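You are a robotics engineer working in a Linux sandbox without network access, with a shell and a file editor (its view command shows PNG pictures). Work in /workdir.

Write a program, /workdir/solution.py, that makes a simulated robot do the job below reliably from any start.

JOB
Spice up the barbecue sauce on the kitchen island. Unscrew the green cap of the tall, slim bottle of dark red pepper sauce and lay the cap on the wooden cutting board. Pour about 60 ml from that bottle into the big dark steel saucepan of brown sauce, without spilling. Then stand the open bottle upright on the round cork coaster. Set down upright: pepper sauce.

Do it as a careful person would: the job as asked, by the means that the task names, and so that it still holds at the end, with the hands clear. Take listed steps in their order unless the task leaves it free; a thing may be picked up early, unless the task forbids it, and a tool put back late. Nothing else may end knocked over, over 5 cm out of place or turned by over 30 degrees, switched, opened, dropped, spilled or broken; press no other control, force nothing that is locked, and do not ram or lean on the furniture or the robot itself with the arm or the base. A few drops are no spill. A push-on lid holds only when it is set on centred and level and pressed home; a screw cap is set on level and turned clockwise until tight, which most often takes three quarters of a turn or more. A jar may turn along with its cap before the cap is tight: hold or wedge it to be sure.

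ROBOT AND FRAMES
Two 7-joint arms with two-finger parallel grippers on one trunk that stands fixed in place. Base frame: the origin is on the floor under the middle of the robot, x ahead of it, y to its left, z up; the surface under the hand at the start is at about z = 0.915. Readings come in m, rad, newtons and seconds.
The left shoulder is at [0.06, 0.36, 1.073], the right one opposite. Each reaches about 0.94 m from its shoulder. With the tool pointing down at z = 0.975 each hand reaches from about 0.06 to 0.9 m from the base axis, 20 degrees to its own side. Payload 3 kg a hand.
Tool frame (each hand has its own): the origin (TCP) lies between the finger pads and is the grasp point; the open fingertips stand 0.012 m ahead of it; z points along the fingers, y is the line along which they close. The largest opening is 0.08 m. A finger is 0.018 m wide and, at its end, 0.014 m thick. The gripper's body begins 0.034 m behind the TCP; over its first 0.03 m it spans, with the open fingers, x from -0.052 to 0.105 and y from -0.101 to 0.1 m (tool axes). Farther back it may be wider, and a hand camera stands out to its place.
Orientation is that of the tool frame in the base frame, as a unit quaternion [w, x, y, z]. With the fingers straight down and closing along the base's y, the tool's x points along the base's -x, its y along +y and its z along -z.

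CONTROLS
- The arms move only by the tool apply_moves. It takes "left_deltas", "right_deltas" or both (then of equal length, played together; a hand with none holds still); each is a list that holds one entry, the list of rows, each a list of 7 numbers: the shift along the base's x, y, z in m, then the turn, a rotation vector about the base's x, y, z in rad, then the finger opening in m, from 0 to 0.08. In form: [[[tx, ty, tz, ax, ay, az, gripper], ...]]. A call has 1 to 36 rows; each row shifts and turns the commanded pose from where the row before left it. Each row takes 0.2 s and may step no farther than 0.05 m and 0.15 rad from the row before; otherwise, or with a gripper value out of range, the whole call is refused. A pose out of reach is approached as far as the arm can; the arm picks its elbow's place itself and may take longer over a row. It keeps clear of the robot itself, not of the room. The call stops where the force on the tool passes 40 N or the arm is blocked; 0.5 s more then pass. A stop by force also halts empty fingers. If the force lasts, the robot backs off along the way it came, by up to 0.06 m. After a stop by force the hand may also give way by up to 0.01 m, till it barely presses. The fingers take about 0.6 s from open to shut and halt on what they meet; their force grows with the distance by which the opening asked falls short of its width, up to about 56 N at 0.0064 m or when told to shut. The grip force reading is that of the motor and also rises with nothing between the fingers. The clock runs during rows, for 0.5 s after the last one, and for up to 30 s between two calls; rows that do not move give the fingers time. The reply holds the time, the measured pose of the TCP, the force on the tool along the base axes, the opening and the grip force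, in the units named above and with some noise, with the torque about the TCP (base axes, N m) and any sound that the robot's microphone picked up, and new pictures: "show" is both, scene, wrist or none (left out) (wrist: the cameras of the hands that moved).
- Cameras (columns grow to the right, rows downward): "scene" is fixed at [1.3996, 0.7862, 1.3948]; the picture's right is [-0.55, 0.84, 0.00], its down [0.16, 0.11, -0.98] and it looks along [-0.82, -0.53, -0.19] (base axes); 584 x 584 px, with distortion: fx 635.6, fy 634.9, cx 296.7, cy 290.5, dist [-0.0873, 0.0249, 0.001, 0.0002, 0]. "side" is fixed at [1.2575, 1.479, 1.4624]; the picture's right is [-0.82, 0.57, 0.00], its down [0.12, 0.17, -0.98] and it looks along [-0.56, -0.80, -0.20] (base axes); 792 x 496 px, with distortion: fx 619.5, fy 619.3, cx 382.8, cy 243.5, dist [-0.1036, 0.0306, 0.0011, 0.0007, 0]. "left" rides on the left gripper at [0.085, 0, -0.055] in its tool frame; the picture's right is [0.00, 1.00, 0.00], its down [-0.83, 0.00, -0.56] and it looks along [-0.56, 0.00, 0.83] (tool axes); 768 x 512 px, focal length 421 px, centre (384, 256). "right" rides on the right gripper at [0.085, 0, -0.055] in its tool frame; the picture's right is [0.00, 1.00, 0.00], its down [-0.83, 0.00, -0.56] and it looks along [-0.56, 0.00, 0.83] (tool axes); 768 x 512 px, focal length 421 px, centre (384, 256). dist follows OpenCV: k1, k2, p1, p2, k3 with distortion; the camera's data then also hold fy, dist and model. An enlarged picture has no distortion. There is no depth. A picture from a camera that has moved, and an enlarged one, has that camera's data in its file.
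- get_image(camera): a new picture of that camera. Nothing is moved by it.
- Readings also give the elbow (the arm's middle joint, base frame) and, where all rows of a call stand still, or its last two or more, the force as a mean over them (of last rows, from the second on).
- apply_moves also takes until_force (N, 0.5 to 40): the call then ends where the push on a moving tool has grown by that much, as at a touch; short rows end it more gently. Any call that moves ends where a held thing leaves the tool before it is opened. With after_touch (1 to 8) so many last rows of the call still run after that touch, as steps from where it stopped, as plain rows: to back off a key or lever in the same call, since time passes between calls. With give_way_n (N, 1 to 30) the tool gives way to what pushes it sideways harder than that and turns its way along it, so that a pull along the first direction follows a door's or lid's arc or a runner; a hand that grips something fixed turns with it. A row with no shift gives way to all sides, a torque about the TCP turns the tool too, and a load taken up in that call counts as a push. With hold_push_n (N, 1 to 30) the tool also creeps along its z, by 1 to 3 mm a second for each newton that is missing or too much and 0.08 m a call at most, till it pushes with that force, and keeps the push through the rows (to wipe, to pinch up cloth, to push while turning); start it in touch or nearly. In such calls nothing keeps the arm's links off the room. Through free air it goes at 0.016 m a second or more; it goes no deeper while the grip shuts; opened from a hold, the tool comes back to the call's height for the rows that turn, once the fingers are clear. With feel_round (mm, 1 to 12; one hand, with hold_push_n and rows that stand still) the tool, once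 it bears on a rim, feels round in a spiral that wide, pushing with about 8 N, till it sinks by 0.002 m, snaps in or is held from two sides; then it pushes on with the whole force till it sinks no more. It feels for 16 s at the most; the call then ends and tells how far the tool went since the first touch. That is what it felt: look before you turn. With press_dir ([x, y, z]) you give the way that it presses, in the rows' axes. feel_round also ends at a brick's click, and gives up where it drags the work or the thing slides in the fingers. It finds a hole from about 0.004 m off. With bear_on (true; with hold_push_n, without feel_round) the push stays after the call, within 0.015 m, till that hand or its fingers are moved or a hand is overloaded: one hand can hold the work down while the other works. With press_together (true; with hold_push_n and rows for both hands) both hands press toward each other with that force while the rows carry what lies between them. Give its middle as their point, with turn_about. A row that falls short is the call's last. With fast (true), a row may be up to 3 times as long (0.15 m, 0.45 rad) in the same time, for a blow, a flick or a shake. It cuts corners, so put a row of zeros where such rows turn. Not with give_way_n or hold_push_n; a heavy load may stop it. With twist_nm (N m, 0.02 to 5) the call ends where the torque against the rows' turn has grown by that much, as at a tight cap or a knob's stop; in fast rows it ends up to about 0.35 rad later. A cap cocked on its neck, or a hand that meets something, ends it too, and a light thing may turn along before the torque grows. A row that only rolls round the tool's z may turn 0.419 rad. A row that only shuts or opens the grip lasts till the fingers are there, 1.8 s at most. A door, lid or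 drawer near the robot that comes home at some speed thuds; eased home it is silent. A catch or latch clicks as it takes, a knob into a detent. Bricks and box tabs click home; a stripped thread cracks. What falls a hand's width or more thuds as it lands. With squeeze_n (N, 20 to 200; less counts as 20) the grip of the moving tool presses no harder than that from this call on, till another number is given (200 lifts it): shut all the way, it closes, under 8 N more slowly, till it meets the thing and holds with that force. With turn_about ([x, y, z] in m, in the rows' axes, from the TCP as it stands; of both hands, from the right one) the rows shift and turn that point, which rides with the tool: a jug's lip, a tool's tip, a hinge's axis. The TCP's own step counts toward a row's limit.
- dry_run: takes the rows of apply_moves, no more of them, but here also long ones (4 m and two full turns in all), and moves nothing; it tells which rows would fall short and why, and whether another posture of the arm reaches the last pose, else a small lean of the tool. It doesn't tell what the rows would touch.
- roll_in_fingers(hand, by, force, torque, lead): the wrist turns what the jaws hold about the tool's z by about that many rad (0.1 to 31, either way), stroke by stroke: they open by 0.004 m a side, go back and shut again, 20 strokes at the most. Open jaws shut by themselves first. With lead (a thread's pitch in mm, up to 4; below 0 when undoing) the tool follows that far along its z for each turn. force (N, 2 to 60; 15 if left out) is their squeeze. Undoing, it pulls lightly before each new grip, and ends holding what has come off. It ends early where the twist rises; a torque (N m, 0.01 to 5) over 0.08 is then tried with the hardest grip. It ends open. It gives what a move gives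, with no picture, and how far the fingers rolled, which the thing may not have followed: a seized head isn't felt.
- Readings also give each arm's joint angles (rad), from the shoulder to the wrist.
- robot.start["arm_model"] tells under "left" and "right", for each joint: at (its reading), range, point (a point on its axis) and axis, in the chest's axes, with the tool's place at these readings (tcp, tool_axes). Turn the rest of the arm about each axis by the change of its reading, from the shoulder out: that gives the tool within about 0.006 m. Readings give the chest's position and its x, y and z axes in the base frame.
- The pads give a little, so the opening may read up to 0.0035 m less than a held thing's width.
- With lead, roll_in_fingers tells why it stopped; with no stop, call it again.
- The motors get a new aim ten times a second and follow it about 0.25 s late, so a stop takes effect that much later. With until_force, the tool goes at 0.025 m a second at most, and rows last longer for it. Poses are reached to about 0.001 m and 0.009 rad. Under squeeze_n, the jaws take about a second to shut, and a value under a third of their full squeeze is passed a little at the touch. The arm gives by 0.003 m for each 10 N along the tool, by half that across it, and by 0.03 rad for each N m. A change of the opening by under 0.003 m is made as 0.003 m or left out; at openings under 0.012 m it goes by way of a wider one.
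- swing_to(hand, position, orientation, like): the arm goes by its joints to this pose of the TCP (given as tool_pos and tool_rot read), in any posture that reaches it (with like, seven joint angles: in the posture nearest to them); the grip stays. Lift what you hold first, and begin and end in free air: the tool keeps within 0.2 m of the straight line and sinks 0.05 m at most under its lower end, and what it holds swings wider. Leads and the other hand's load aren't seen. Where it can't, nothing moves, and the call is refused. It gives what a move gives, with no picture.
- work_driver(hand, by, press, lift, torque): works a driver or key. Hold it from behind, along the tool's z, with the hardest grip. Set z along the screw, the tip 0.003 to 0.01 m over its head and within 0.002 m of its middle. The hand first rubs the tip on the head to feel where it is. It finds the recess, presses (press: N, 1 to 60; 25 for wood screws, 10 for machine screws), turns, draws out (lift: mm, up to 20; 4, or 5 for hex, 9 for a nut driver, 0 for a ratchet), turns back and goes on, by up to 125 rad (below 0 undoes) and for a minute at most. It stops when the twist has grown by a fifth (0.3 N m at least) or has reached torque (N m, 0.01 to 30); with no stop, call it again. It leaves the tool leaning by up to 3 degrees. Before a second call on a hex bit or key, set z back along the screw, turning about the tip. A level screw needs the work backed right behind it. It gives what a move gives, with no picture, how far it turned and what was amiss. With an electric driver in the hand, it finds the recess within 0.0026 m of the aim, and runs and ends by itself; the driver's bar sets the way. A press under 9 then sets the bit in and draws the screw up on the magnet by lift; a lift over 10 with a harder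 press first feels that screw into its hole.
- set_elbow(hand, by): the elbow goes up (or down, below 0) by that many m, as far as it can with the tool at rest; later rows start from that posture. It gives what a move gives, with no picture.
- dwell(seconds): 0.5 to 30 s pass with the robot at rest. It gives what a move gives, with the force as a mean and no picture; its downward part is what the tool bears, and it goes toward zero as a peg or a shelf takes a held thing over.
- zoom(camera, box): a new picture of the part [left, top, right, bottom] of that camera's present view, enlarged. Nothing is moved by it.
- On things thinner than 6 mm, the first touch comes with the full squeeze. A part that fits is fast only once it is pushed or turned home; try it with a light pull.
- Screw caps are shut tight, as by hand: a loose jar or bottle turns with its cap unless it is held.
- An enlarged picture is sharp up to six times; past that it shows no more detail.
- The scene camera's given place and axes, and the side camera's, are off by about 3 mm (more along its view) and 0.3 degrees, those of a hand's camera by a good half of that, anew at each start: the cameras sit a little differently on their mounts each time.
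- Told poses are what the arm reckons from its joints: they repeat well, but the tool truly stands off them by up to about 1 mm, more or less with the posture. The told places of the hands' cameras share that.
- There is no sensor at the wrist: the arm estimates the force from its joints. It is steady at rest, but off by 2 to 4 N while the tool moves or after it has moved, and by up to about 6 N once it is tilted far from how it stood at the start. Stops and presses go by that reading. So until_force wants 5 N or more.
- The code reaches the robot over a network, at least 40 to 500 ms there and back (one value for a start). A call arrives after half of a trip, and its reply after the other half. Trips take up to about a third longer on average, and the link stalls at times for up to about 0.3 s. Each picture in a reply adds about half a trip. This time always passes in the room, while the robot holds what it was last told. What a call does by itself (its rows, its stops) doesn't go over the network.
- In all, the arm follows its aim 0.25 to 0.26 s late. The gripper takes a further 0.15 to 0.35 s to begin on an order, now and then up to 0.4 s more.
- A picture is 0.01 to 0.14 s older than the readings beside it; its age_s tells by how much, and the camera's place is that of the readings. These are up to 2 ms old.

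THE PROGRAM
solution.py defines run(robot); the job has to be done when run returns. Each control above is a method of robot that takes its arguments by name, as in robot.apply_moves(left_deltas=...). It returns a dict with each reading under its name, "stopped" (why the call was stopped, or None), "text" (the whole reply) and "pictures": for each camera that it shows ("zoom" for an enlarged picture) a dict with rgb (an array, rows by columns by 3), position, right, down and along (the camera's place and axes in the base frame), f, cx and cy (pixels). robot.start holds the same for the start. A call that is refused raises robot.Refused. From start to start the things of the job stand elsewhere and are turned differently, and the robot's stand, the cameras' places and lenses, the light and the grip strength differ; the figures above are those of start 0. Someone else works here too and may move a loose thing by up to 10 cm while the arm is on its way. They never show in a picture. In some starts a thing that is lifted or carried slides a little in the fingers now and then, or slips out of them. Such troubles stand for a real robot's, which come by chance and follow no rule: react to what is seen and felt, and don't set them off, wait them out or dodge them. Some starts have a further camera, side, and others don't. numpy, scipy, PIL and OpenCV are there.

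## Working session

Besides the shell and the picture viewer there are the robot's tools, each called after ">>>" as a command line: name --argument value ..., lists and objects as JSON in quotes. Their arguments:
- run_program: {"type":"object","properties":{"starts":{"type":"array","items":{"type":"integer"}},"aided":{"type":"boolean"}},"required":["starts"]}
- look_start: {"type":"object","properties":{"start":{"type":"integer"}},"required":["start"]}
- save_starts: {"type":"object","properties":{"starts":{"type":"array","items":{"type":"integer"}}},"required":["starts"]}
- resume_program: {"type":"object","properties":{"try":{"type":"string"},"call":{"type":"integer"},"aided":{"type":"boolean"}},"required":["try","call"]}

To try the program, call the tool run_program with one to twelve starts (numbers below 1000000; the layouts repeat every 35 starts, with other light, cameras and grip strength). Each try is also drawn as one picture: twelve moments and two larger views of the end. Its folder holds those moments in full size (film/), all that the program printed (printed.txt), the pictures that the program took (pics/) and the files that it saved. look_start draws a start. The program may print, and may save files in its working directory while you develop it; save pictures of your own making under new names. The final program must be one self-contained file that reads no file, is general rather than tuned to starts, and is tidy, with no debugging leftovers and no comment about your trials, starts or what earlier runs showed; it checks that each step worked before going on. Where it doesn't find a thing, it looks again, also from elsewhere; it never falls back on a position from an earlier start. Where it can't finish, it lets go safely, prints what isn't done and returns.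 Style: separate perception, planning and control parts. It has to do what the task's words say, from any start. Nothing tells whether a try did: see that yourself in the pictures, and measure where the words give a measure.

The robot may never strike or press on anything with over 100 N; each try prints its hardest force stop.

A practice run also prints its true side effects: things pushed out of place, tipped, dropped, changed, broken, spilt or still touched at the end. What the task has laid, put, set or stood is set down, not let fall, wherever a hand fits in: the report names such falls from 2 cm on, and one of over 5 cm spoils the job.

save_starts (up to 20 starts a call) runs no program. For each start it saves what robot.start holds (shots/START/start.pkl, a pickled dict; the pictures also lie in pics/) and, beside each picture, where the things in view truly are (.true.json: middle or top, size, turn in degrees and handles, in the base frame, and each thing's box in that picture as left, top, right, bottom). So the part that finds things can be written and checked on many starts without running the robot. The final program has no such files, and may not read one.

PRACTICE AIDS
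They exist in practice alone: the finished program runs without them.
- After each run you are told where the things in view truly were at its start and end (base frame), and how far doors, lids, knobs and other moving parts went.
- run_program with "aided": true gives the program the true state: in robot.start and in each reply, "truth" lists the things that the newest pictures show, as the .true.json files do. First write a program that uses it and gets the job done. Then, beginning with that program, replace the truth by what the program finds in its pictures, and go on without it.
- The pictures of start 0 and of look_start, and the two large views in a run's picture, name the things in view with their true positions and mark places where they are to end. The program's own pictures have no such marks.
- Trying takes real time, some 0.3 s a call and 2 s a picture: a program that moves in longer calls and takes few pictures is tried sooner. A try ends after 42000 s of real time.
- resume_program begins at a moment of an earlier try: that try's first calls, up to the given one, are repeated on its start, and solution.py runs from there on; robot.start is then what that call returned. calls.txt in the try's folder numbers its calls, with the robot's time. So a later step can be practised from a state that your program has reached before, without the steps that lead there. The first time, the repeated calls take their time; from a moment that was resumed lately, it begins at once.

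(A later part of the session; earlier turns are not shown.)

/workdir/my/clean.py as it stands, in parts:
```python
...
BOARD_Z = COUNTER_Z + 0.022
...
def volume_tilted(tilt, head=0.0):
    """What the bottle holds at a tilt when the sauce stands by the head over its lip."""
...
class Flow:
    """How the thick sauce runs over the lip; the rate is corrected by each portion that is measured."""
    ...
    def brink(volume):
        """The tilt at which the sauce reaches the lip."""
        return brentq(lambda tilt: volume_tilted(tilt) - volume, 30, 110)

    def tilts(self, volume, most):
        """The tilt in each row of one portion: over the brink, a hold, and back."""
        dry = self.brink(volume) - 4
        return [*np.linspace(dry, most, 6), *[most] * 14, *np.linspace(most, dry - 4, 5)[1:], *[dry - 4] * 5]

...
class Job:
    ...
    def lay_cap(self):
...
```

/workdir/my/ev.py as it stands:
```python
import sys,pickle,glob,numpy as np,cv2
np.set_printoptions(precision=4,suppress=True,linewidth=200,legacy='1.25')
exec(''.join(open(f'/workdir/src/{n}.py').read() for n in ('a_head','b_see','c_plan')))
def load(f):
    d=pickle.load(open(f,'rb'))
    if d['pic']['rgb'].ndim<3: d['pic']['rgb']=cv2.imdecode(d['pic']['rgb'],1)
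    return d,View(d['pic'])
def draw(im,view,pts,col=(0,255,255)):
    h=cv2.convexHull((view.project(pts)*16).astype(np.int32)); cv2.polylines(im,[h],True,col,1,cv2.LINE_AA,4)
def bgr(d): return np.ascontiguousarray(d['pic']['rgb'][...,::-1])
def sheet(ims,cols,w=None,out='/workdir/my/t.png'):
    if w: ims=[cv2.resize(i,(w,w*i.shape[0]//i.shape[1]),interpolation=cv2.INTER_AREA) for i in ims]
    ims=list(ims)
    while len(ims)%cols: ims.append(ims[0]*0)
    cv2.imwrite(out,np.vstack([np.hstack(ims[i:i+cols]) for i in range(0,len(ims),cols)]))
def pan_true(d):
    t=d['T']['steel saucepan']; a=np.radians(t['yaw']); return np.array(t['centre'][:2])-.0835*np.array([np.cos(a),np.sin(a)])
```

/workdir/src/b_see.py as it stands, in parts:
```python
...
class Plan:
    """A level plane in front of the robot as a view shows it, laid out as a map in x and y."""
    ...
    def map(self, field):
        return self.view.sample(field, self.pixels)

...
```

View /workdir/my/t.png

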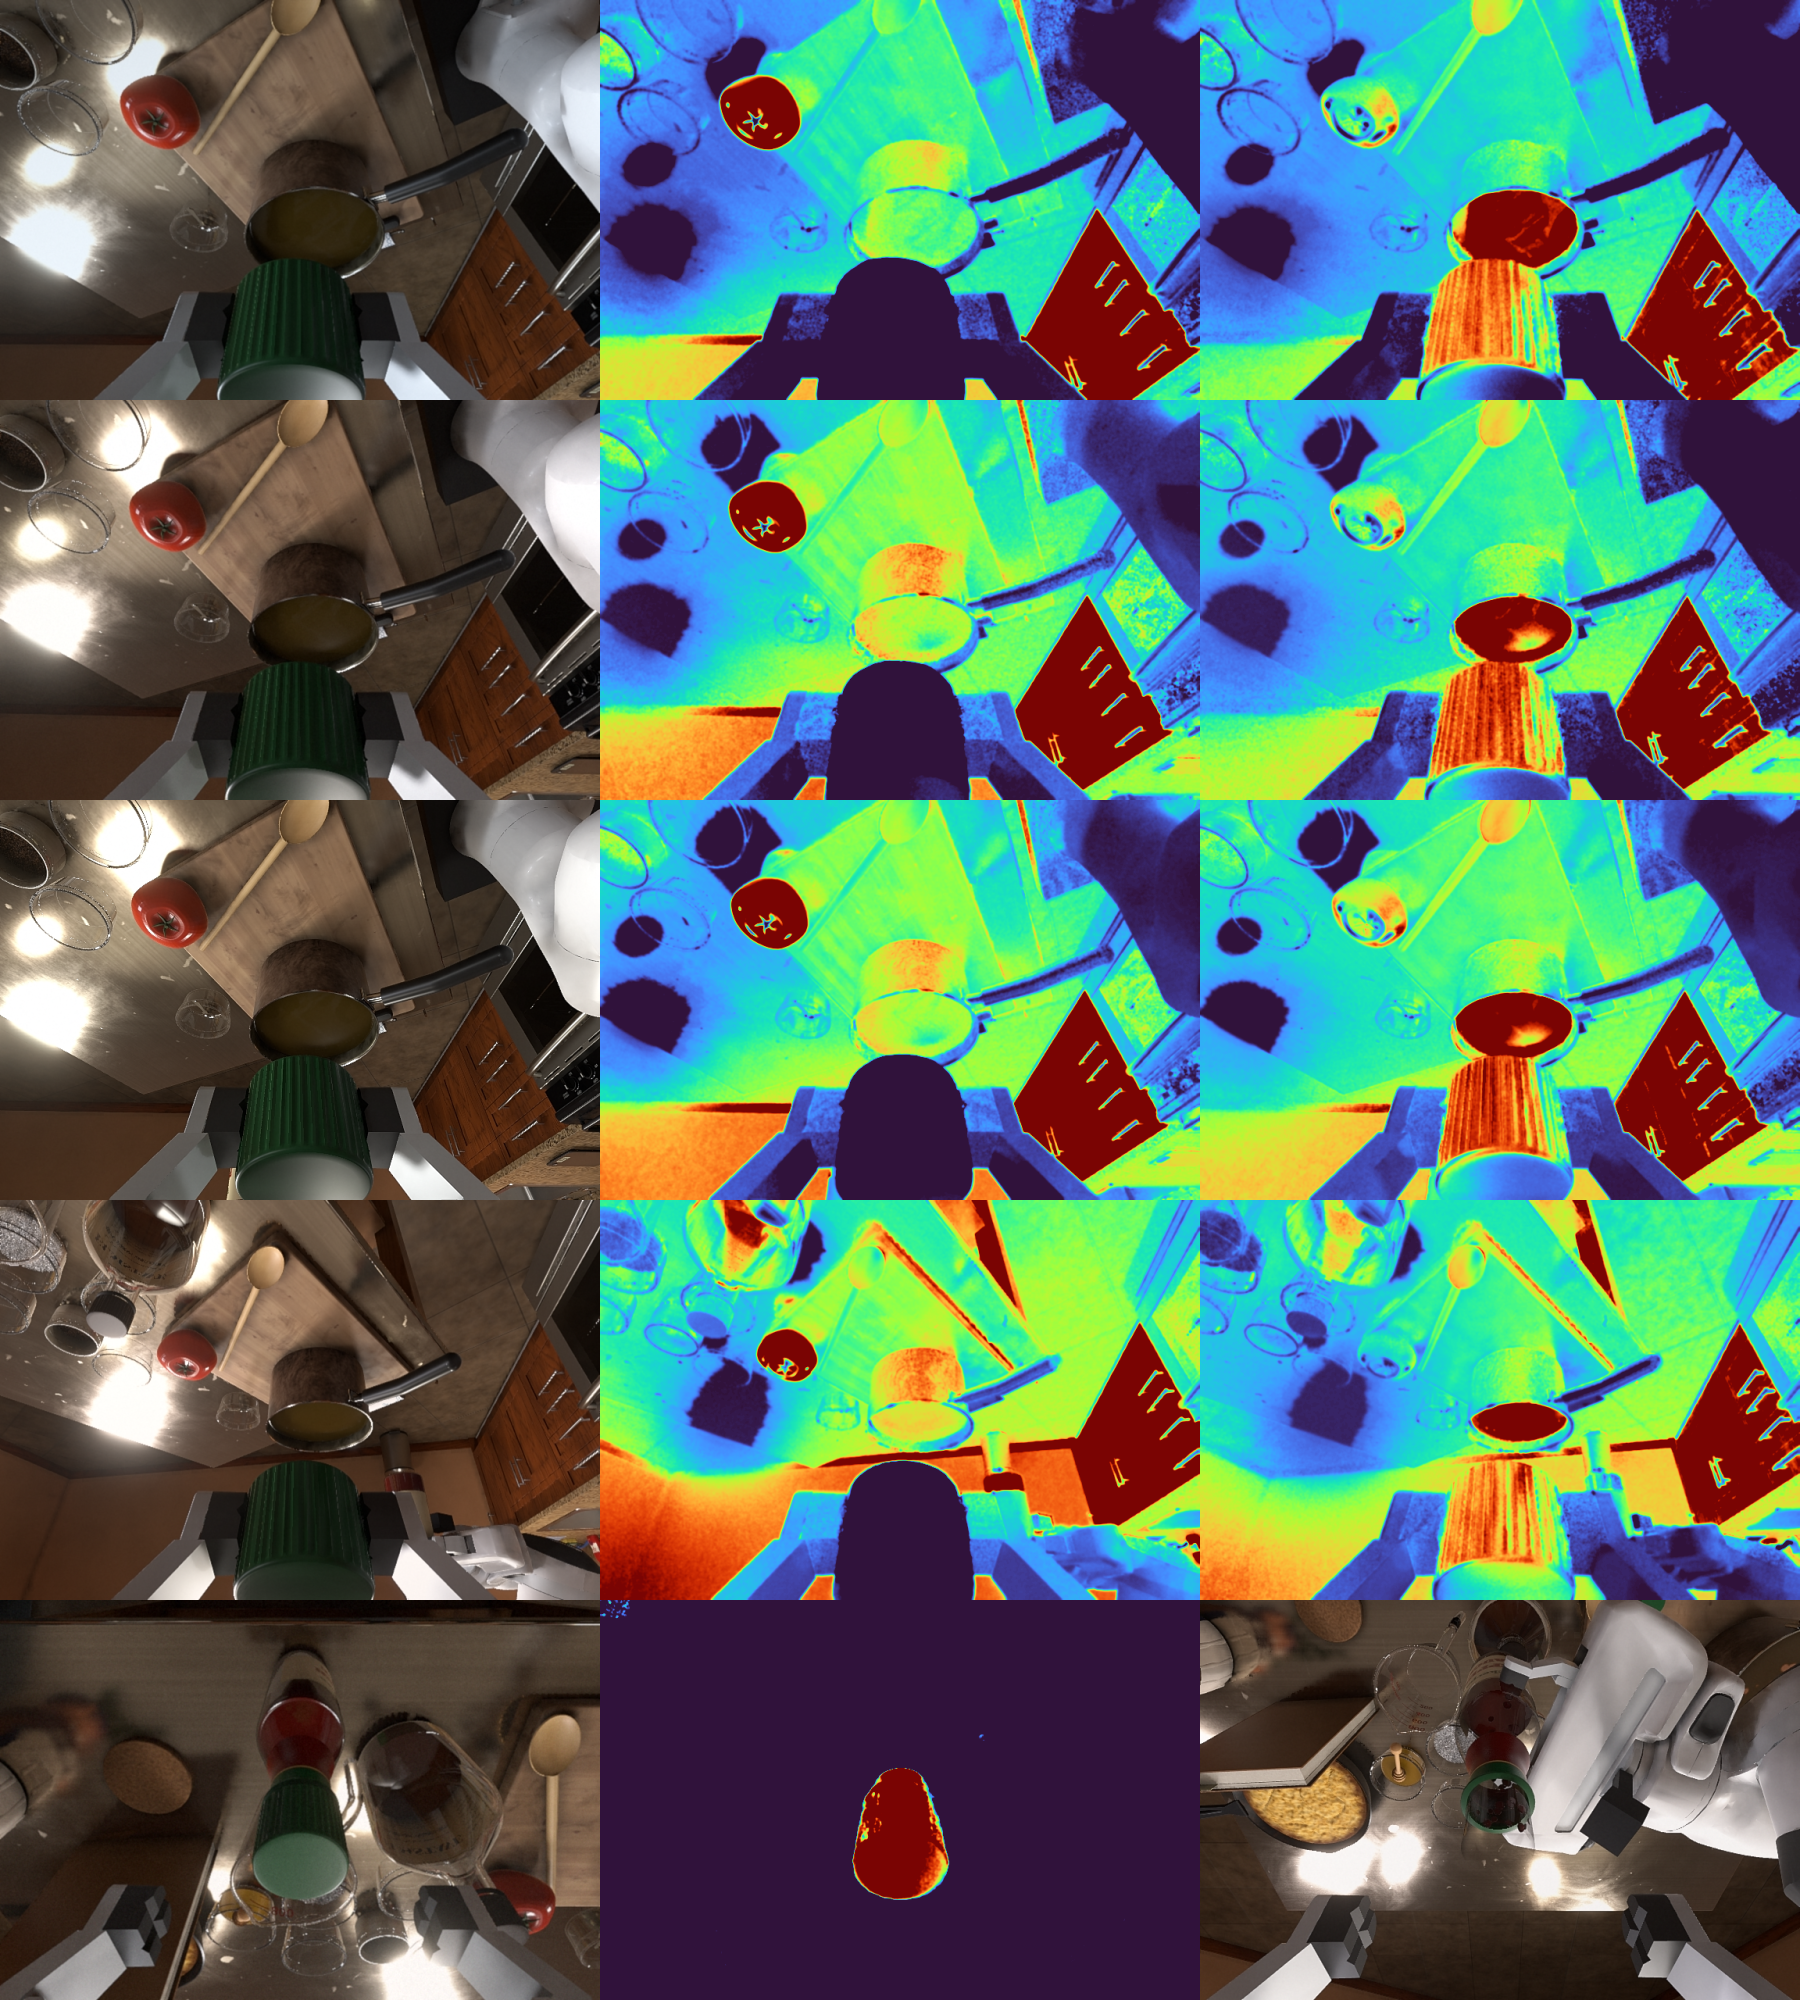

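```bash
cd /workdir && cat > my/t6.py <<'E'
exec(open('/workdir/my/ev.py').read())
ims=[]
def show(m,lo,hi): return cv2.applyColorMap(np.clip(np.nan_to_num((m-lo)/(hi-lo))*255,0,255).astype(np.uint8),cv2.COLORMAP_TURBO)
fs=[sorted(glob.glob(f'runs/010_start{s}/d_*lay_cap.pkl'))[k] for s in (0,5,1,2) for k in (0,1)]+[f'runs/010_start{s}/d_02_survey.pkl' for s in (1,2)]
for f in fs:
    d,v=load(f); P=Plan(v,BOARD_Z); t=np.array(d['T']['wooden cutting board']['centre']); i,j=int((t[0]-.05)/.003),int((t[1]+.8)/.003); sl=np.s_[i-60:i+60,j-80:j+20]
    def gm(fl,s):
        g=np.gradient(cv2.GaussianBlur(P.map(fl),(0,0),s)); return np.hypot(*g)[sl]
    ims+=[np.clip(np.nan_to_num(P.map(v.colour))*1.5,0,255).astype(np.uint8)[...,::-1][sl],show(gm(v.light,.6),0,.15),show(gm(v.yellow,.6),0,.06)]
ims=[cv2.resize(i,None,fx=3,fy=3,interpolation=cv2.INTER_NEAREST) for i in ims]
sheet(ims,6)
E
python my/t6.py
```

```text
(no output)
```

View /workdir/my/t.png

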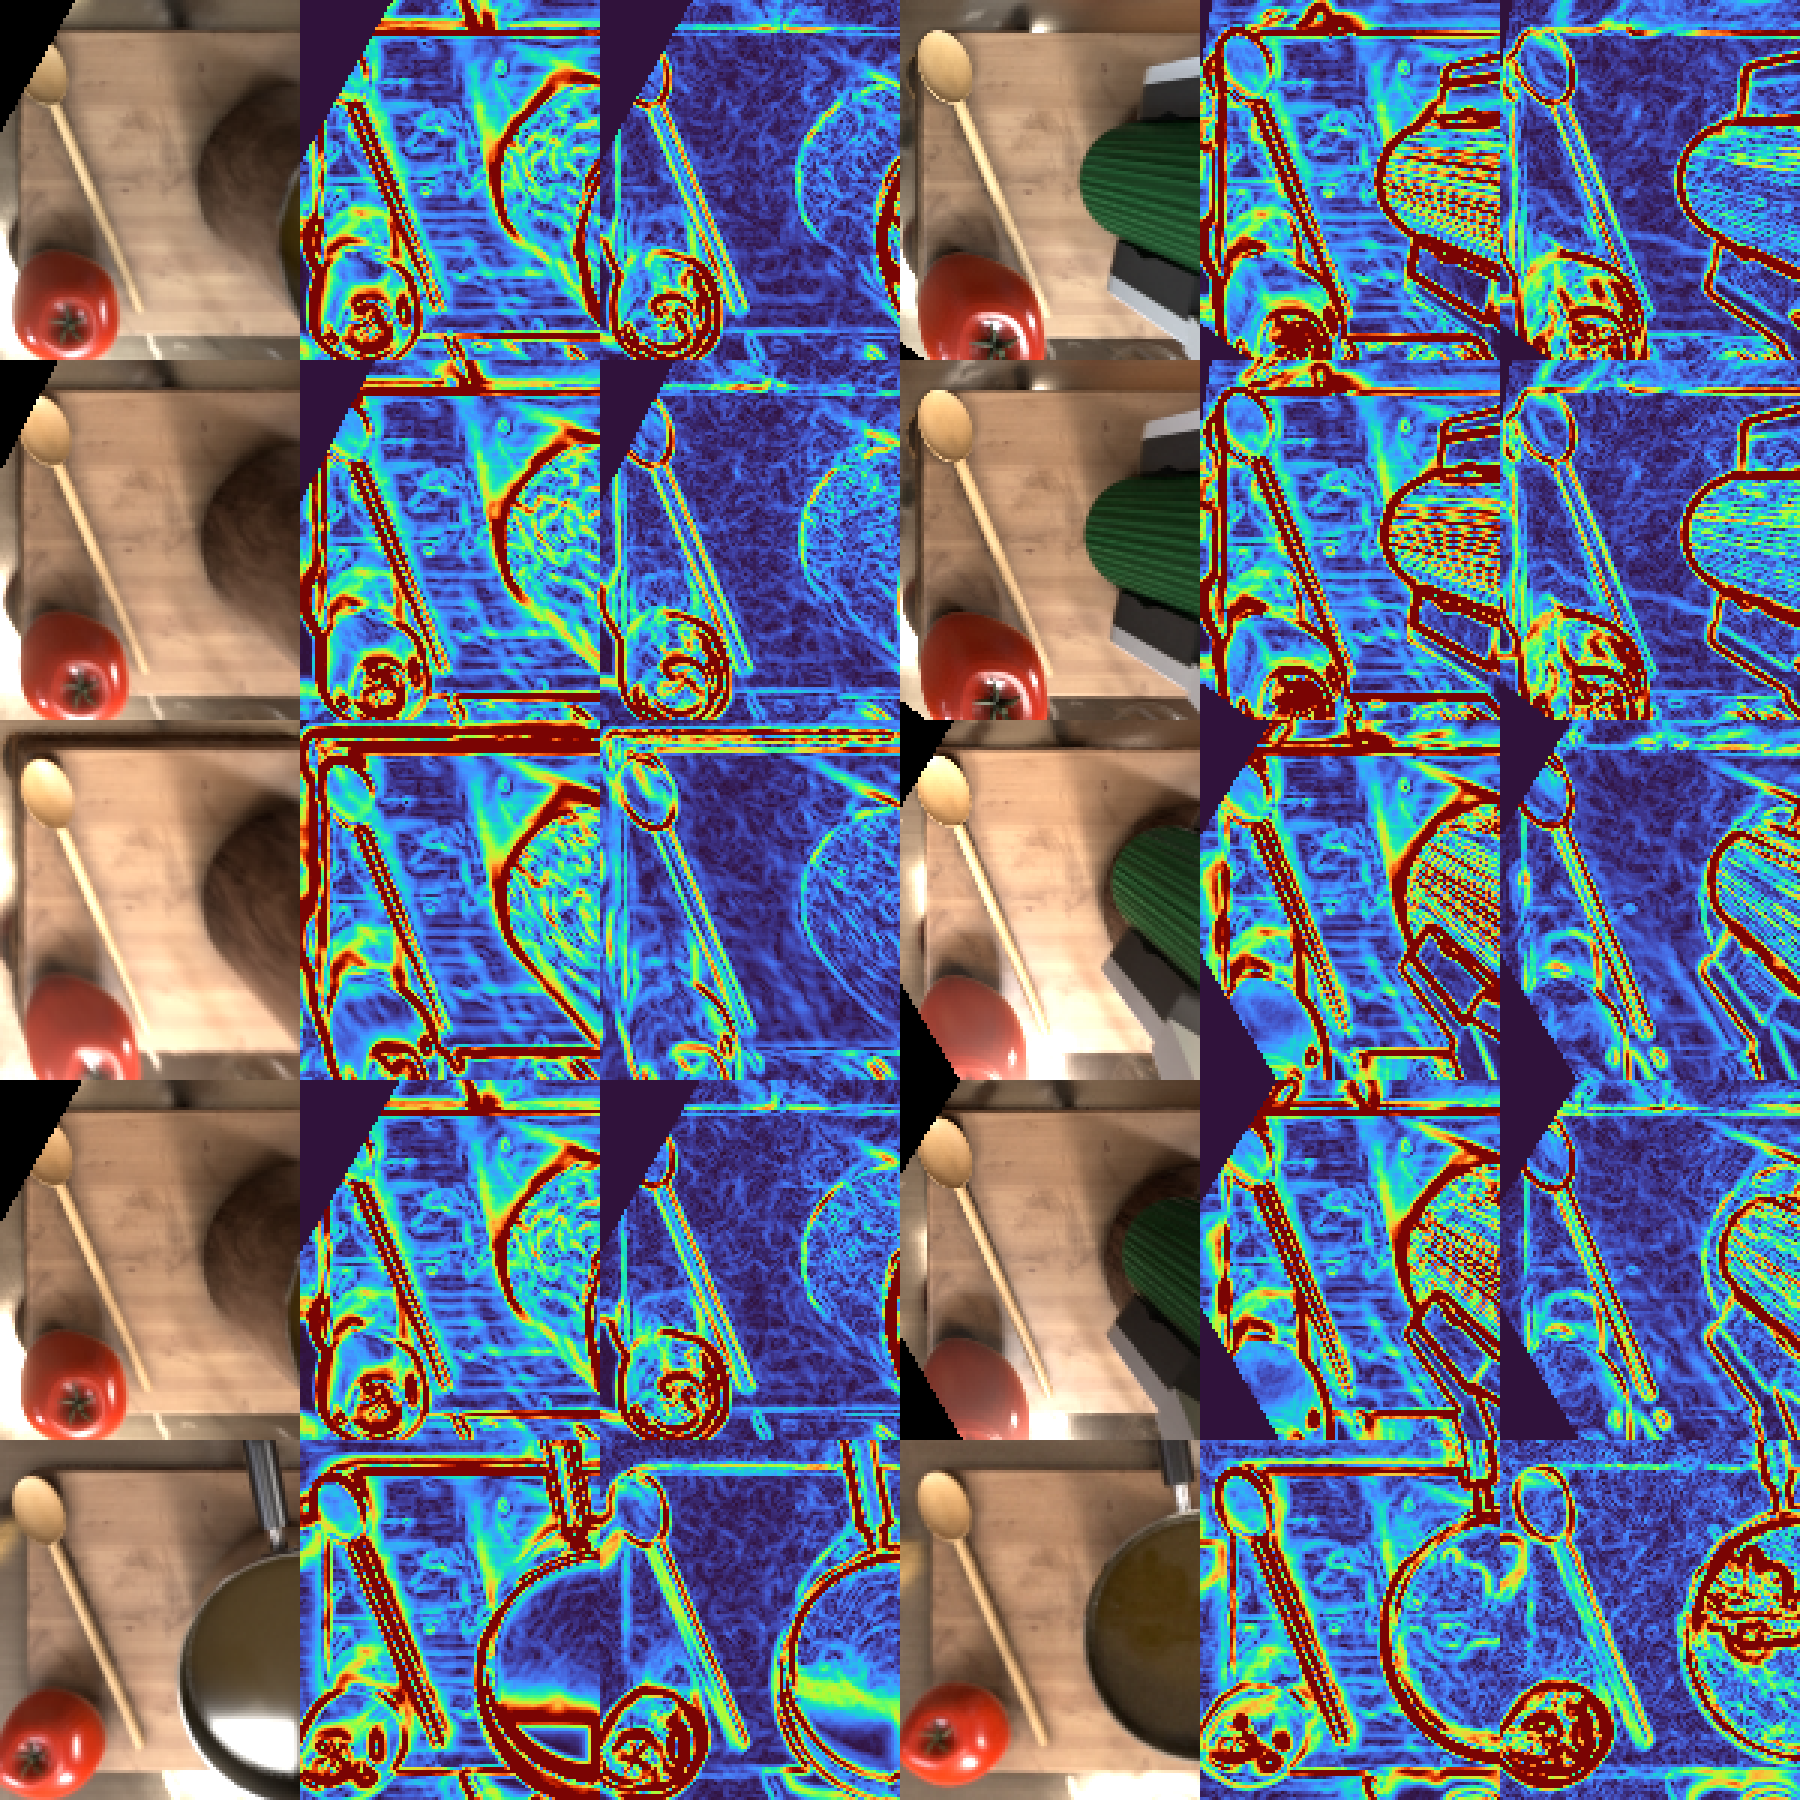

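```bash
cd /workdir && for s in 0 2 5 1; do echo == $s; grep -E 'pic|gauge ->|plan ->|MOVED (whis|cork|steel|wood)' runs/010_start$s/log.txt | grep -vE 'survey|lay_cap|right pour' | sed -E 's/bottle \[[^]]*\]//; s/cap \[ ?-?[0-9]{2,3}\..*//' | cut -c1-130; done
```

```text
== 0
   #10 pic5 right lift_bottle  tilt 0 inhand [-52.  82. 363.] 
   #12 pic6 right lift_bottle  tilt 0 inhand [ -1.   3. 210.] cap [-1.  3. 95.] t0
   #14 pic7 right lift_bottle  tilt 0 inhand [  0.   2. 154.] cap [ 0.  2. 39.] t0
   #16 pic8 right lift_bottle  tilt 0 inhand [  0.   3. 114.] cap [ 0.  3. -1.] t0
   #18 pic9 right lift_bottle  tilt 1 inhand [  1.   1. 113.] cap [ 1. -0. -2.] t1
   #20 pic10 right lift_bottle  tilt 0 inhand [  1.   1. 114.] cap [ 0. -0. -1.] t0
   #22 pic11 right lift_bottle  tilt 0 inhand [  1.   0. 114.] cap [-0. -0. -2.] t0
   #24 pic12 right pass_to_left  tilt 0 inhand [ -0.   0. 114.] cap [-0.  0. -1.] t0
   #26 pic13 left pass_to_left  tilt 0 inhand [ 2. -0. 61.] 
   #30 pic14 left pass_to_left.gauge  tilt 0 inhand [23. -0.  3.] 
       gauge -> 337.378220193791
   #34 pic15 right unscrew_cap  tilt 0 inhand [  1.   0. 158.] cap [ 1. -0. -1.] t0
   #36 pic16 left unscrew_cap  tilt 0 inhand [23.  0.  3.] 
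!!! MOVED whiskey  [0.363, -0.04, 1.025]
== 2
   #10 pic5 right lift_bottle  tilt 0 inhand [-44. -45. 366.] cap [ -4. -45. 258.] t0
   #12 pic6 right lift_bottle  tilt 0 inhand [  1.   1. 210.] cap [ 1.  1. 95.] t0
   #14 pic7 right lift_bottle  tilt 0 inhand [  1.   1. 155.] cap [ 1.  0. 40.] t0
   #16 pic8 right lift_bottle  tilt 0 inhand [  2.   0. 114.] cap [ 2. -0. -1.] t0
   #18 pic9 right lift_bottle  tilt 0 inhand [  2.   0. 113.] cap [ 2. -0. -1.] t0
   #20 pic10 right lift_bottle  tilt 0 inhand [  2.  -0. 114.] cap [ 2. -1. -1.] t0
   #22 pic11 right lift_bottle  tilt 0 inhand [  3.   0. 113.] cap [ 2. -0. -2.] t0
   #24 pic12 right pass_to_left  tilt 0 inhand [  3.   0. 114.] cap [ 3. -0. -1.] t0
   #26 pic13 left pass_to_left  tilt 0 inhand [ 2.  4. 61.] 
   #30 pic14 left pass_to_left.gauge  tilt 1 inhand [26.  0.  3.] 
       gauge -> 281.95031743428876
   #34 pic15 right unscrew_cap  tilt 0 inhand [ -1.  -0. 158.] cap [-2.  0. -1.] t0
   #36 pic16 left unscrew_cap  tilt 0 inhand [26.  1.  3.] 
   #48 pic20 left pour.gauge  tilt 0 inhand [26.  0.  3.] 
       gauge -> 278.29071764066765
   #51 pic21 left pour.gauge  tilt 0 inhand [23. -0.  3.] 
       gauge -> 279.52877828682796
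       plan -> ((279.52877828682796, 36.0), 0.58, 85.98943685578654)
   #58 pic23 left pour.gauge  tilt 1 inhand [19. -1.  3.] 
       gauge -> 253.75612280527227
       plan -> ((253.75612280527227, 34.22734451844431), 0.3786874207252342, 87.78825344254474)
   #65 pic25 left pour.gauge  tilt 0 inhand [19. -0.  3.] 
       gauge -> 210.07690511640726
   #68 pic26 right pass_to_right  tilt 0 inhand [ -2.  -1. 167.] 
== 5
   #10 pic5 right lift_bottle  tilt 0 inhand [-52. 163. 364.] 
   #12 pic6 right lift_bottle  tilt 0 inhand [ -1.   0. 211.] cap [-1. -0. 96.] t0
   #14 pic7 right lift_bottle  tilt 0 inhand [ -1.   1. 155.] cap [-0.  1. 40.] t0
   #18 pic8 right lift_bottle  tilt 0 inhand [-53. 164. 364.] 
   #20 pic9 right lift_bottle  tilt 0 inhand [ -2.  -2. 210.] cap [-1. -2. 95.] t0
   #22 pic10 right lift_bottle  tilt 0 inhand [ -1.   0. 155.] cap [-0.  1. 40.] t0
   #26 pic11 right lift_bottle  tilt 0 inhand [-54. 164. 363.] 
   #28 pic12 right lift_bottle  tilt 0 inhand [ -2.  -1. 210.] cap [-1. -1. 95.] t0
   #30 pic13 right lift_bottle  tilt 0 inhand [ -0.   0. 156.] cap [ 0.  0. 41.] t0
   #32 pic14 right lift_bottle  tilt 0 inhand [  1.   0. 114.] cap [ 1.  0. -1.] t0
   #34 pic15 right lift_bottle  tilt 0 inhand [  1.   0. 114.] cap [ 1.  0. -1.] t0
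   #36 pic16 right lift_bottle  tilt 0 inhand [  1.   0. 115.] cap [ 1.  0. -0.] t0
   #38 pic17 right lift_bottle  tilt 0 inhand [  1.  -0. 114.] cap [ 1. -0. -1.] t0
   #40 pic18 right pass_to_left  tilt 0 inhand [  1.  -0. 115.] cap [ 1. -0. -0.] t0
   #42 pic19 left pass_to_left  tilt 0 inhand [ 2.  2. 60.] 
   #46 pic20 left pass_to_left.gauge  tilt 0 inhand [23.  1.  2.] 
       gauge -> 278.96504132480027
   #50 pic21 right unscrew_cap  tilt 0 inhand [  0.  -0. 159.] cap [-0.  0. -0.] t0
   #52 pic22 left unscrew_cap  tilt 1 inhand [15. -0.  2.] 
   #64 pic26 left pour.gauge  tilt 1 inhand [16. -0.  2.] 
       gauge -> 278.2279850558431
   #67 pic27 left pour.gauge  tilt 1 inhand [16. -0.  3.] 
       gauge -> 278.8535600969233
       plan -> ((278.8535600969233, 36.0), 0.58, 86.01635718383496)
   #74 pic29 left pour.gauge  tilt 0 inhand [16.  0.  2.] 
       gauge -> 254.60887982170328
       plan -> ((254.60887982170328, 35.75531972478001), 0.3579423806842159, 87.9559775812091)
   #81 pic31 left pour.gauge  tilt 1 inhand [14. -0.  3.] 
       gauge -> 213.0734079149131
   #84 pic32 right pass_to_right  tilt 1 inhand [ -1.  -2. 166.] 
   #86 pic33 right pass_to_right  tilt 1 inhand [ -3.   1. 151.] 
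   #89 pic34 right pass_to_right  tilt 1 inhand [ -3.   1. 116.] 
   #91 pic35 right pass_to_right  tilt 1 inhand [ -2.   1. 115.] 
   #93 pic36 right pass_to_right  tilt 1 inhand [ -3.   1. 115.] 
   #95 pic37 right stand_bottle  tilt 1 inhand [ -3.   0. 115.] 
   #97 pic38 right stand_bottle  tilt 1 inhand [ -3.   0. 115.] 
   #99 pic39 right stand_bottle  tilt 1 inhand [ -2.   0. 116.] 
   #102 pic40 right stand_bottle  tilt 1 inhand [ -2.   1. 115.] 
   #105 pic41 right stand_bottle  tilt 0 inhand [ -1.   1. 230.] 
== 1
   #10 pic5 right lift_bottle  tilt 0 inhand [-305.  -37.  272.] 
   #12 pic6 right lift_bottle  tilt 0 inhand [  1.  -1. 210.] cap [ 1. -0. 95.] t0
   #14 pic7 right lift_bottle  tilt 0 inhand [ -0.  -2. 155.] cap [ 0. -2. 40.] t0
   #16 pic8 right lift_bottle  tilt 0 inhand [  0.  -2. 114.] cap [ 0. -1. -1.] t0
   #18 pic9 right lift_bottle  tilt 0 inhand [  1.  -1. 113.] cap [ 1. -0. -2.] t0
   #20 pic10 right lift_bottle  tilt 0 inhand [  0.  -1. 113.] cap [ 0. -0. -1.] t0
   #22 pic11 right lift_bottle  tilt 0 inhand [  1.  -1. 114.] cap [ 1. -0. -1.] t0
   #24 pic12 right pass_to_left  tilt 0 inhand [  1.   0. 113.] cap [ 1. -0. -2.] t0
   #26 pic13 left pass_to_left  tilt 0 inhand [ 1.  2. 61.] 
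   #30 pic14 left pass_to_left.gauge  tilt 0 inhand [24.  0.  2.] 
       gauge -> 355.1886178993584
   #34 pic15 right unscrew_cap  tilt 0 inhand [  0.   0. 158.] cap [-0.  1. -0.] t0
   #36 pic16 left unscrew_cap  tilt 0 inhand [24. -0.  1.] 
   #48 pic20 left pour.gauge  tilt 0 inhand [24. -0.  1.] 
       gauge -> 353.19519162059385
   #51 pic21 left pour.gauge  tilt 0 inhand [24.  0.  1.] 
       gauge -> 353.6398481380101
       plan -> ((353.6398481380101, 36.0), 0.58, 83.09449442212815)
   #58 pic23 left pour.gauge  tilt 1 inhand [25. -0.  1.] 
       gauge -> 310.07743290918955
       plan -> ((310.07743290918955, 16.437584771179445), 0.7658219978468552, 82.99876935520383)
   #65 pic25 left pour.gauge  tilt 0 inhand [24.  0.  1.] 
       gauge -> 299.3661368218004
       plan -> ((299.3661368218004, 5.726288683790301), 0.4594931987081131, 82.77144924139895)
   #72 pic27 left pour.gauge  tilt 0 inhand [24.  0.  1.] 
       gauge -> 294.36973950663594
   #76 pic28 right pass_to_right  tilt 0 inhand [ -2.  -3. 160.] 
   #78 pic29 right pass_to_right  tilt 0 inhand [ -0.  -1. 144.] 
   #81 pic30 right pass_to_right  tilt 1 inhand [ -0.  -0. 111.] 
   #83 pic31 right pass_to_right  tilt 0 inhand [  0.  -0. 110.] 
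   #85 pic32 right pass_to_right  tilt 0 inhand [ -1.   0. 110.] 
   #87 pic33 right stand_bottle  tilt 1 inhand [ -0.   0. 110.] 
   #89 pic34 right stand_bottle  tilt 0 inhand [ -0.  -0. 111.] 
   #91 pic35 right stand_bottle  tilt 0 inhand [ -0.  -0. 110.] 
   #94 pic36 right stand_bottle  tilt 0 inhand [ -0.   0. 110.] 
   #97 pic37 right stand_bottle  tilt 0 inhand [ -1.   1. 229.] 
```

```bash
cd /workdir && cat > my/flow.py <<'E'
exec(open('/workdir/my/ev.py').read())
import re
def data(pat):
    D=[]
    for f in sorted(glob.glob(pat)):
        L=[l for l in open(f) if 'plan ->' in l or 'gauge ->' in l]; k=0
        for a,b in zip(L,L[1:]):
            if 'plan' in a and 'gauge' in b:
                (V0,amt),rate,th=eval(a.split('->')[1]); D.append((f[5:-8],k,V0,th,V0-float(b.split('->')[1]),amt)); k+=1
    return D
TH=np.arange(60,100,.25); HD=np.linspace(-.002,.04,85); TAB=np.array([[volume_tilted(t,h) for h in HD] for t in TH])
def head(t,V):
    i=min(int((t-60)/.25),len(TH)-2); w=(t-TH[i])/.25
    return np.interp(V,TAB[i]*(1-w)+TAB[i+1]*w,HD)*1e3
def sim(V0,tilts,k,n,h0,dth=0):
    V=V0
    for t in tilts:
        V-=k*max(head(max(t+dth,60),V)-h0,0)**n*.2
    return V0-V
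if __name__=='__main__':
    D=data(sys.argv[1]); F=Flow(); S=[(V0,F.tilts(V0,th),a) for _,_,V0,th,a,_ in D]
    old=[(V0,list(np.linspace(77,th+.15,5))+[th+.15]*21,V0-V1) for V0,V1,th in((354.6,303.4,83.35),(303.4,262,85.3),(294.6,280.6,83.35),(280.6,245.5,85.3),(357.3,297.4,83.35),(297.4,250.4,85.3),(340,298,83.35),(298,256,85.3))]
    for x0,free in (([.5,1.5,0,0],[0,2]),([.5,1.5,0,0],[0,1]),([.5,1.5,0,0],[0,1,2]),([.5,1.5,0,0],[0,1,2,3])):
        def P(x): p=np.array(x0,float); p[free]=x; return p
        r=least_squares(lambda x:[sim(V0,t,*P(x))-a for V0,t,a in S],np.array(x0)[free]); print(P(r.x),np.round(r.fun,1),'old',np.round([sim(V0,t,*P(r.x))-a for V0,t,a in old],1))
    for d in D: print(d[0],d[1],'V0 %.0f th %.1f got %.1f aim %.1f'%d[2:],'brink %.1f head %.1f'%(F.brink(d[2]),head(d[3],d[2])))
E
python my/flow.py 'runs/010*/log.txt'; grep -A8 'plan ->' runs/010_start2/log.txt | grep '^#' | cut -c1-150
```

```text
[0.5097 1.5    0.3559 0.    ] [-12.3   0.2   0.4   4.6  -2.1   6.2   2.8] old [ -4.7   3.2  -0.9  -3.4 -11.6  -5.9  -4.7  -0.6]
[0.4086 1.5723 0.     0.    ] [-12.3   0.4   0.7   4.6  -2.1   6.1   2.7] old [ -4.7   3.2  -0.6  -3.4 -11.7  -5.9  -4.7  -0.6]
[1.2016 1.1684 1.4042 0.    ] [-11.9   0.4  -0.1   5.   -2.4   6.6   2.2] old [ -4.2   3.7  -0.9  -2.6 -11.2  -5.2  -4.    0.1]
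[ 9.2741  0.3039 -2.0021 -3.4023] [-8.1 -2.4  3.3  2.2 -2.5  3.7  2. ] old [ -8.6  -5.1  -6.6 -18.7 -14.8 -15.9 -12.9 -10.5]
010_start1 0 V0 354 th 83.1 got 43.6 aim 36.0 brink 78.5 head 9.4
010_start1 1 V0 310 th 83.0 got 10.7 aim 16.4 brink 81.1 head 4.6
010_start1 2 V0 299 th 82.8 got 5.0 aim 5.7 brink 81.6 head 2.9
010_start2 0 V0 280 th 86.0 got 25.8 aim 36.0 brink 82.4 head 9.0
010_start2 1 V0 254 th 87.8 got 43.7 aim 34.2 brink 83.4 head 11.1
010_start5 0 V0 279 th 86.0 got 24.2 aim 36.0 brink 82.4 head 9.0
010_start5 1 V0 255 th 88.0 got 41.5 aim 35.8 brink 83.4 head 11.6
#54  103.7 pour apply l p[0.6023, 0.3987, 1.135] q[0.21, 0.2, -0.73, 2.1, 1.51, 1.86, -0.5] F[-4.8, -2.4, -5.6] w0.0572 g52.9 
#55  110.1 pour apply l p[0.6025, 0.3986, 1.1424] q[0.2, 0.19, -0.72, 2.1, 1.51, 1.85, -0.42] F[-3.6, -2.6, -5.5] w0.0572 g52.1 
#56  113.7 pour apply l p[0.6025, 0.3986, 1.2406] q[0.2, 0.04, -0.7, 2.03, 1.48, 1.8, 1.08] F[-3.9, -1.5, -4.1] w0.0572 g52.6 
#57  116.2 pour dwell l p[0.6026, 0.3987, 1.2406] q[0.2, 0.04, -0.7, 2.03, 1.48, 1.8, 1.08] F[-3.5, -1.9, -4.4] w0.0572 g52.7 
#61  122.0 pour apply l p[0.5988, 0.3973, 1.1348] q[0.24, 0.2, -0.76, 2.11, 1.5, 1.85, -0.52] F[-5.8, -0.7, -5.4] w0.0572 g51.9 
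#62  128.4 pour apply l p[0.5992, 0.3976, 1.1402] q[0.23, 0.19, -0.75, 2.11, 1.5, 1.86, -0.44] F[-3.6, -1.8, -5.1] w0.0572 g52.5 
#63  131.9 pour apply l p[0.599, 0.3975, 1.241] q[0.23, 0.02, -0.72, 2.04, 1.48, 1.78, 1.07] F[-4.7, -0.6, -3.9] w0.0572 g52.5 
#64  134.5 pour dwell l p[0.5991, 0.3976, 1.2411] q[0.23, 0.02, -0.72, 2.04, 1.48, 1.78, 1.08] F[-4.7, -0.5, -4.3] w0.0572 g51.9 
```

```bash
cd /workdir && ls && wc -l src/* && cat src/a_head.py && cat my/mk.sh
```

```text
my
pics
runs
shots
solution.py
src
start0
   64 src/a_head.py
  287 src/b_see.py
  159 src/c_plan.py
  294 src/d_act.py
  804 total
"""Pour a measure of pepper sauce into the saucepan.

The right hand lifts the bottle by its cap and the left takes it by the body. The right unscrews
the cap and lays it on the board. The left pours in portions and reads the sauce level through the
glass between them. The right then takes the bottle by the neck and stands it on the coaster.

Lengths are in metres, angles in degrees, volumes in millilitres; places are in the base frame.
"""
from collections import namedtuple

import cv2
import numpy as np
from scipy.optimize import brentq, least_squares
from scipy.signal import fftconvolve
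from scipy.spatial.transform import Rotation

# ======================================================================================
# What is known of the job and its things
# ======================================================================================

PORTION = 60.0
UP = np.array([0.0, 0.0, 1.0])
COUNTER_Z = 0.915
SHOULDER = {"left": np.array([0.06, 0.36, 0.0]), "right": np.array([0.06, -0.36, 0.0])}

# The bottle: heights above its foot, and the glass's outer radius at them.
GLASS_H = np.array([0.002, 0.138, 0.146, 0.160, 0.179, 0.190, 0.196, 0.253])
GLASS_R = np.array([0.0291, 0.0291, 0.0279, 0.0242, 0.0183, 0.0154, 0.0148, 0.0148])
GLASS_WALL = 0.0018
LIP_H = GLASS_H[-1]
SLEEVE_H = 0.179
CAP_R = 0.0175
CAP_TOP_H = 0.256
CAP_HEIGHT = 0.030
BODY_R, NECK_R = GLASS_R[0], GLASS_R[-1]

BOARD_SIZE = np.array([0.306, 0.433])
BOARD_Z = COUNTER_Z + 0.022
PAN_R = 0.096
PAN_RIM_Z = BOARD_Z + 0.12
COASTER_R = 0.05
COASTER_Z = COUNTER_Z + 0.008


def turn(axis, degrees):
    return Rotation.from_rotvec(np.radians(degrees) * np.asarray(axis, float)).as_matrix()


def unit(vector):
    return vector / np.linalg.norm(vector)


def at_height(place, z):
    return np.array([place[0], place[1], z])


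def flat_distance(a, b):
    return float(np.hypot(a[0] - b[0], a[1] - b[1]))


def bore_at(height):
    return np.interp(height, GLASS_H, GLASS_R) - GLASS_WALL


#!/bin/bash
cd /workdir; cat src/a_head.py src/b_see.py src/c_plan.py src/d_act.py > my/clean.py
if [ "$1" = final ]; then cp my/clean.py solution.py; else cat my/clean.py my/spy.py > solution.py; fi
python -c "import solution" && wc -l solution.py
```

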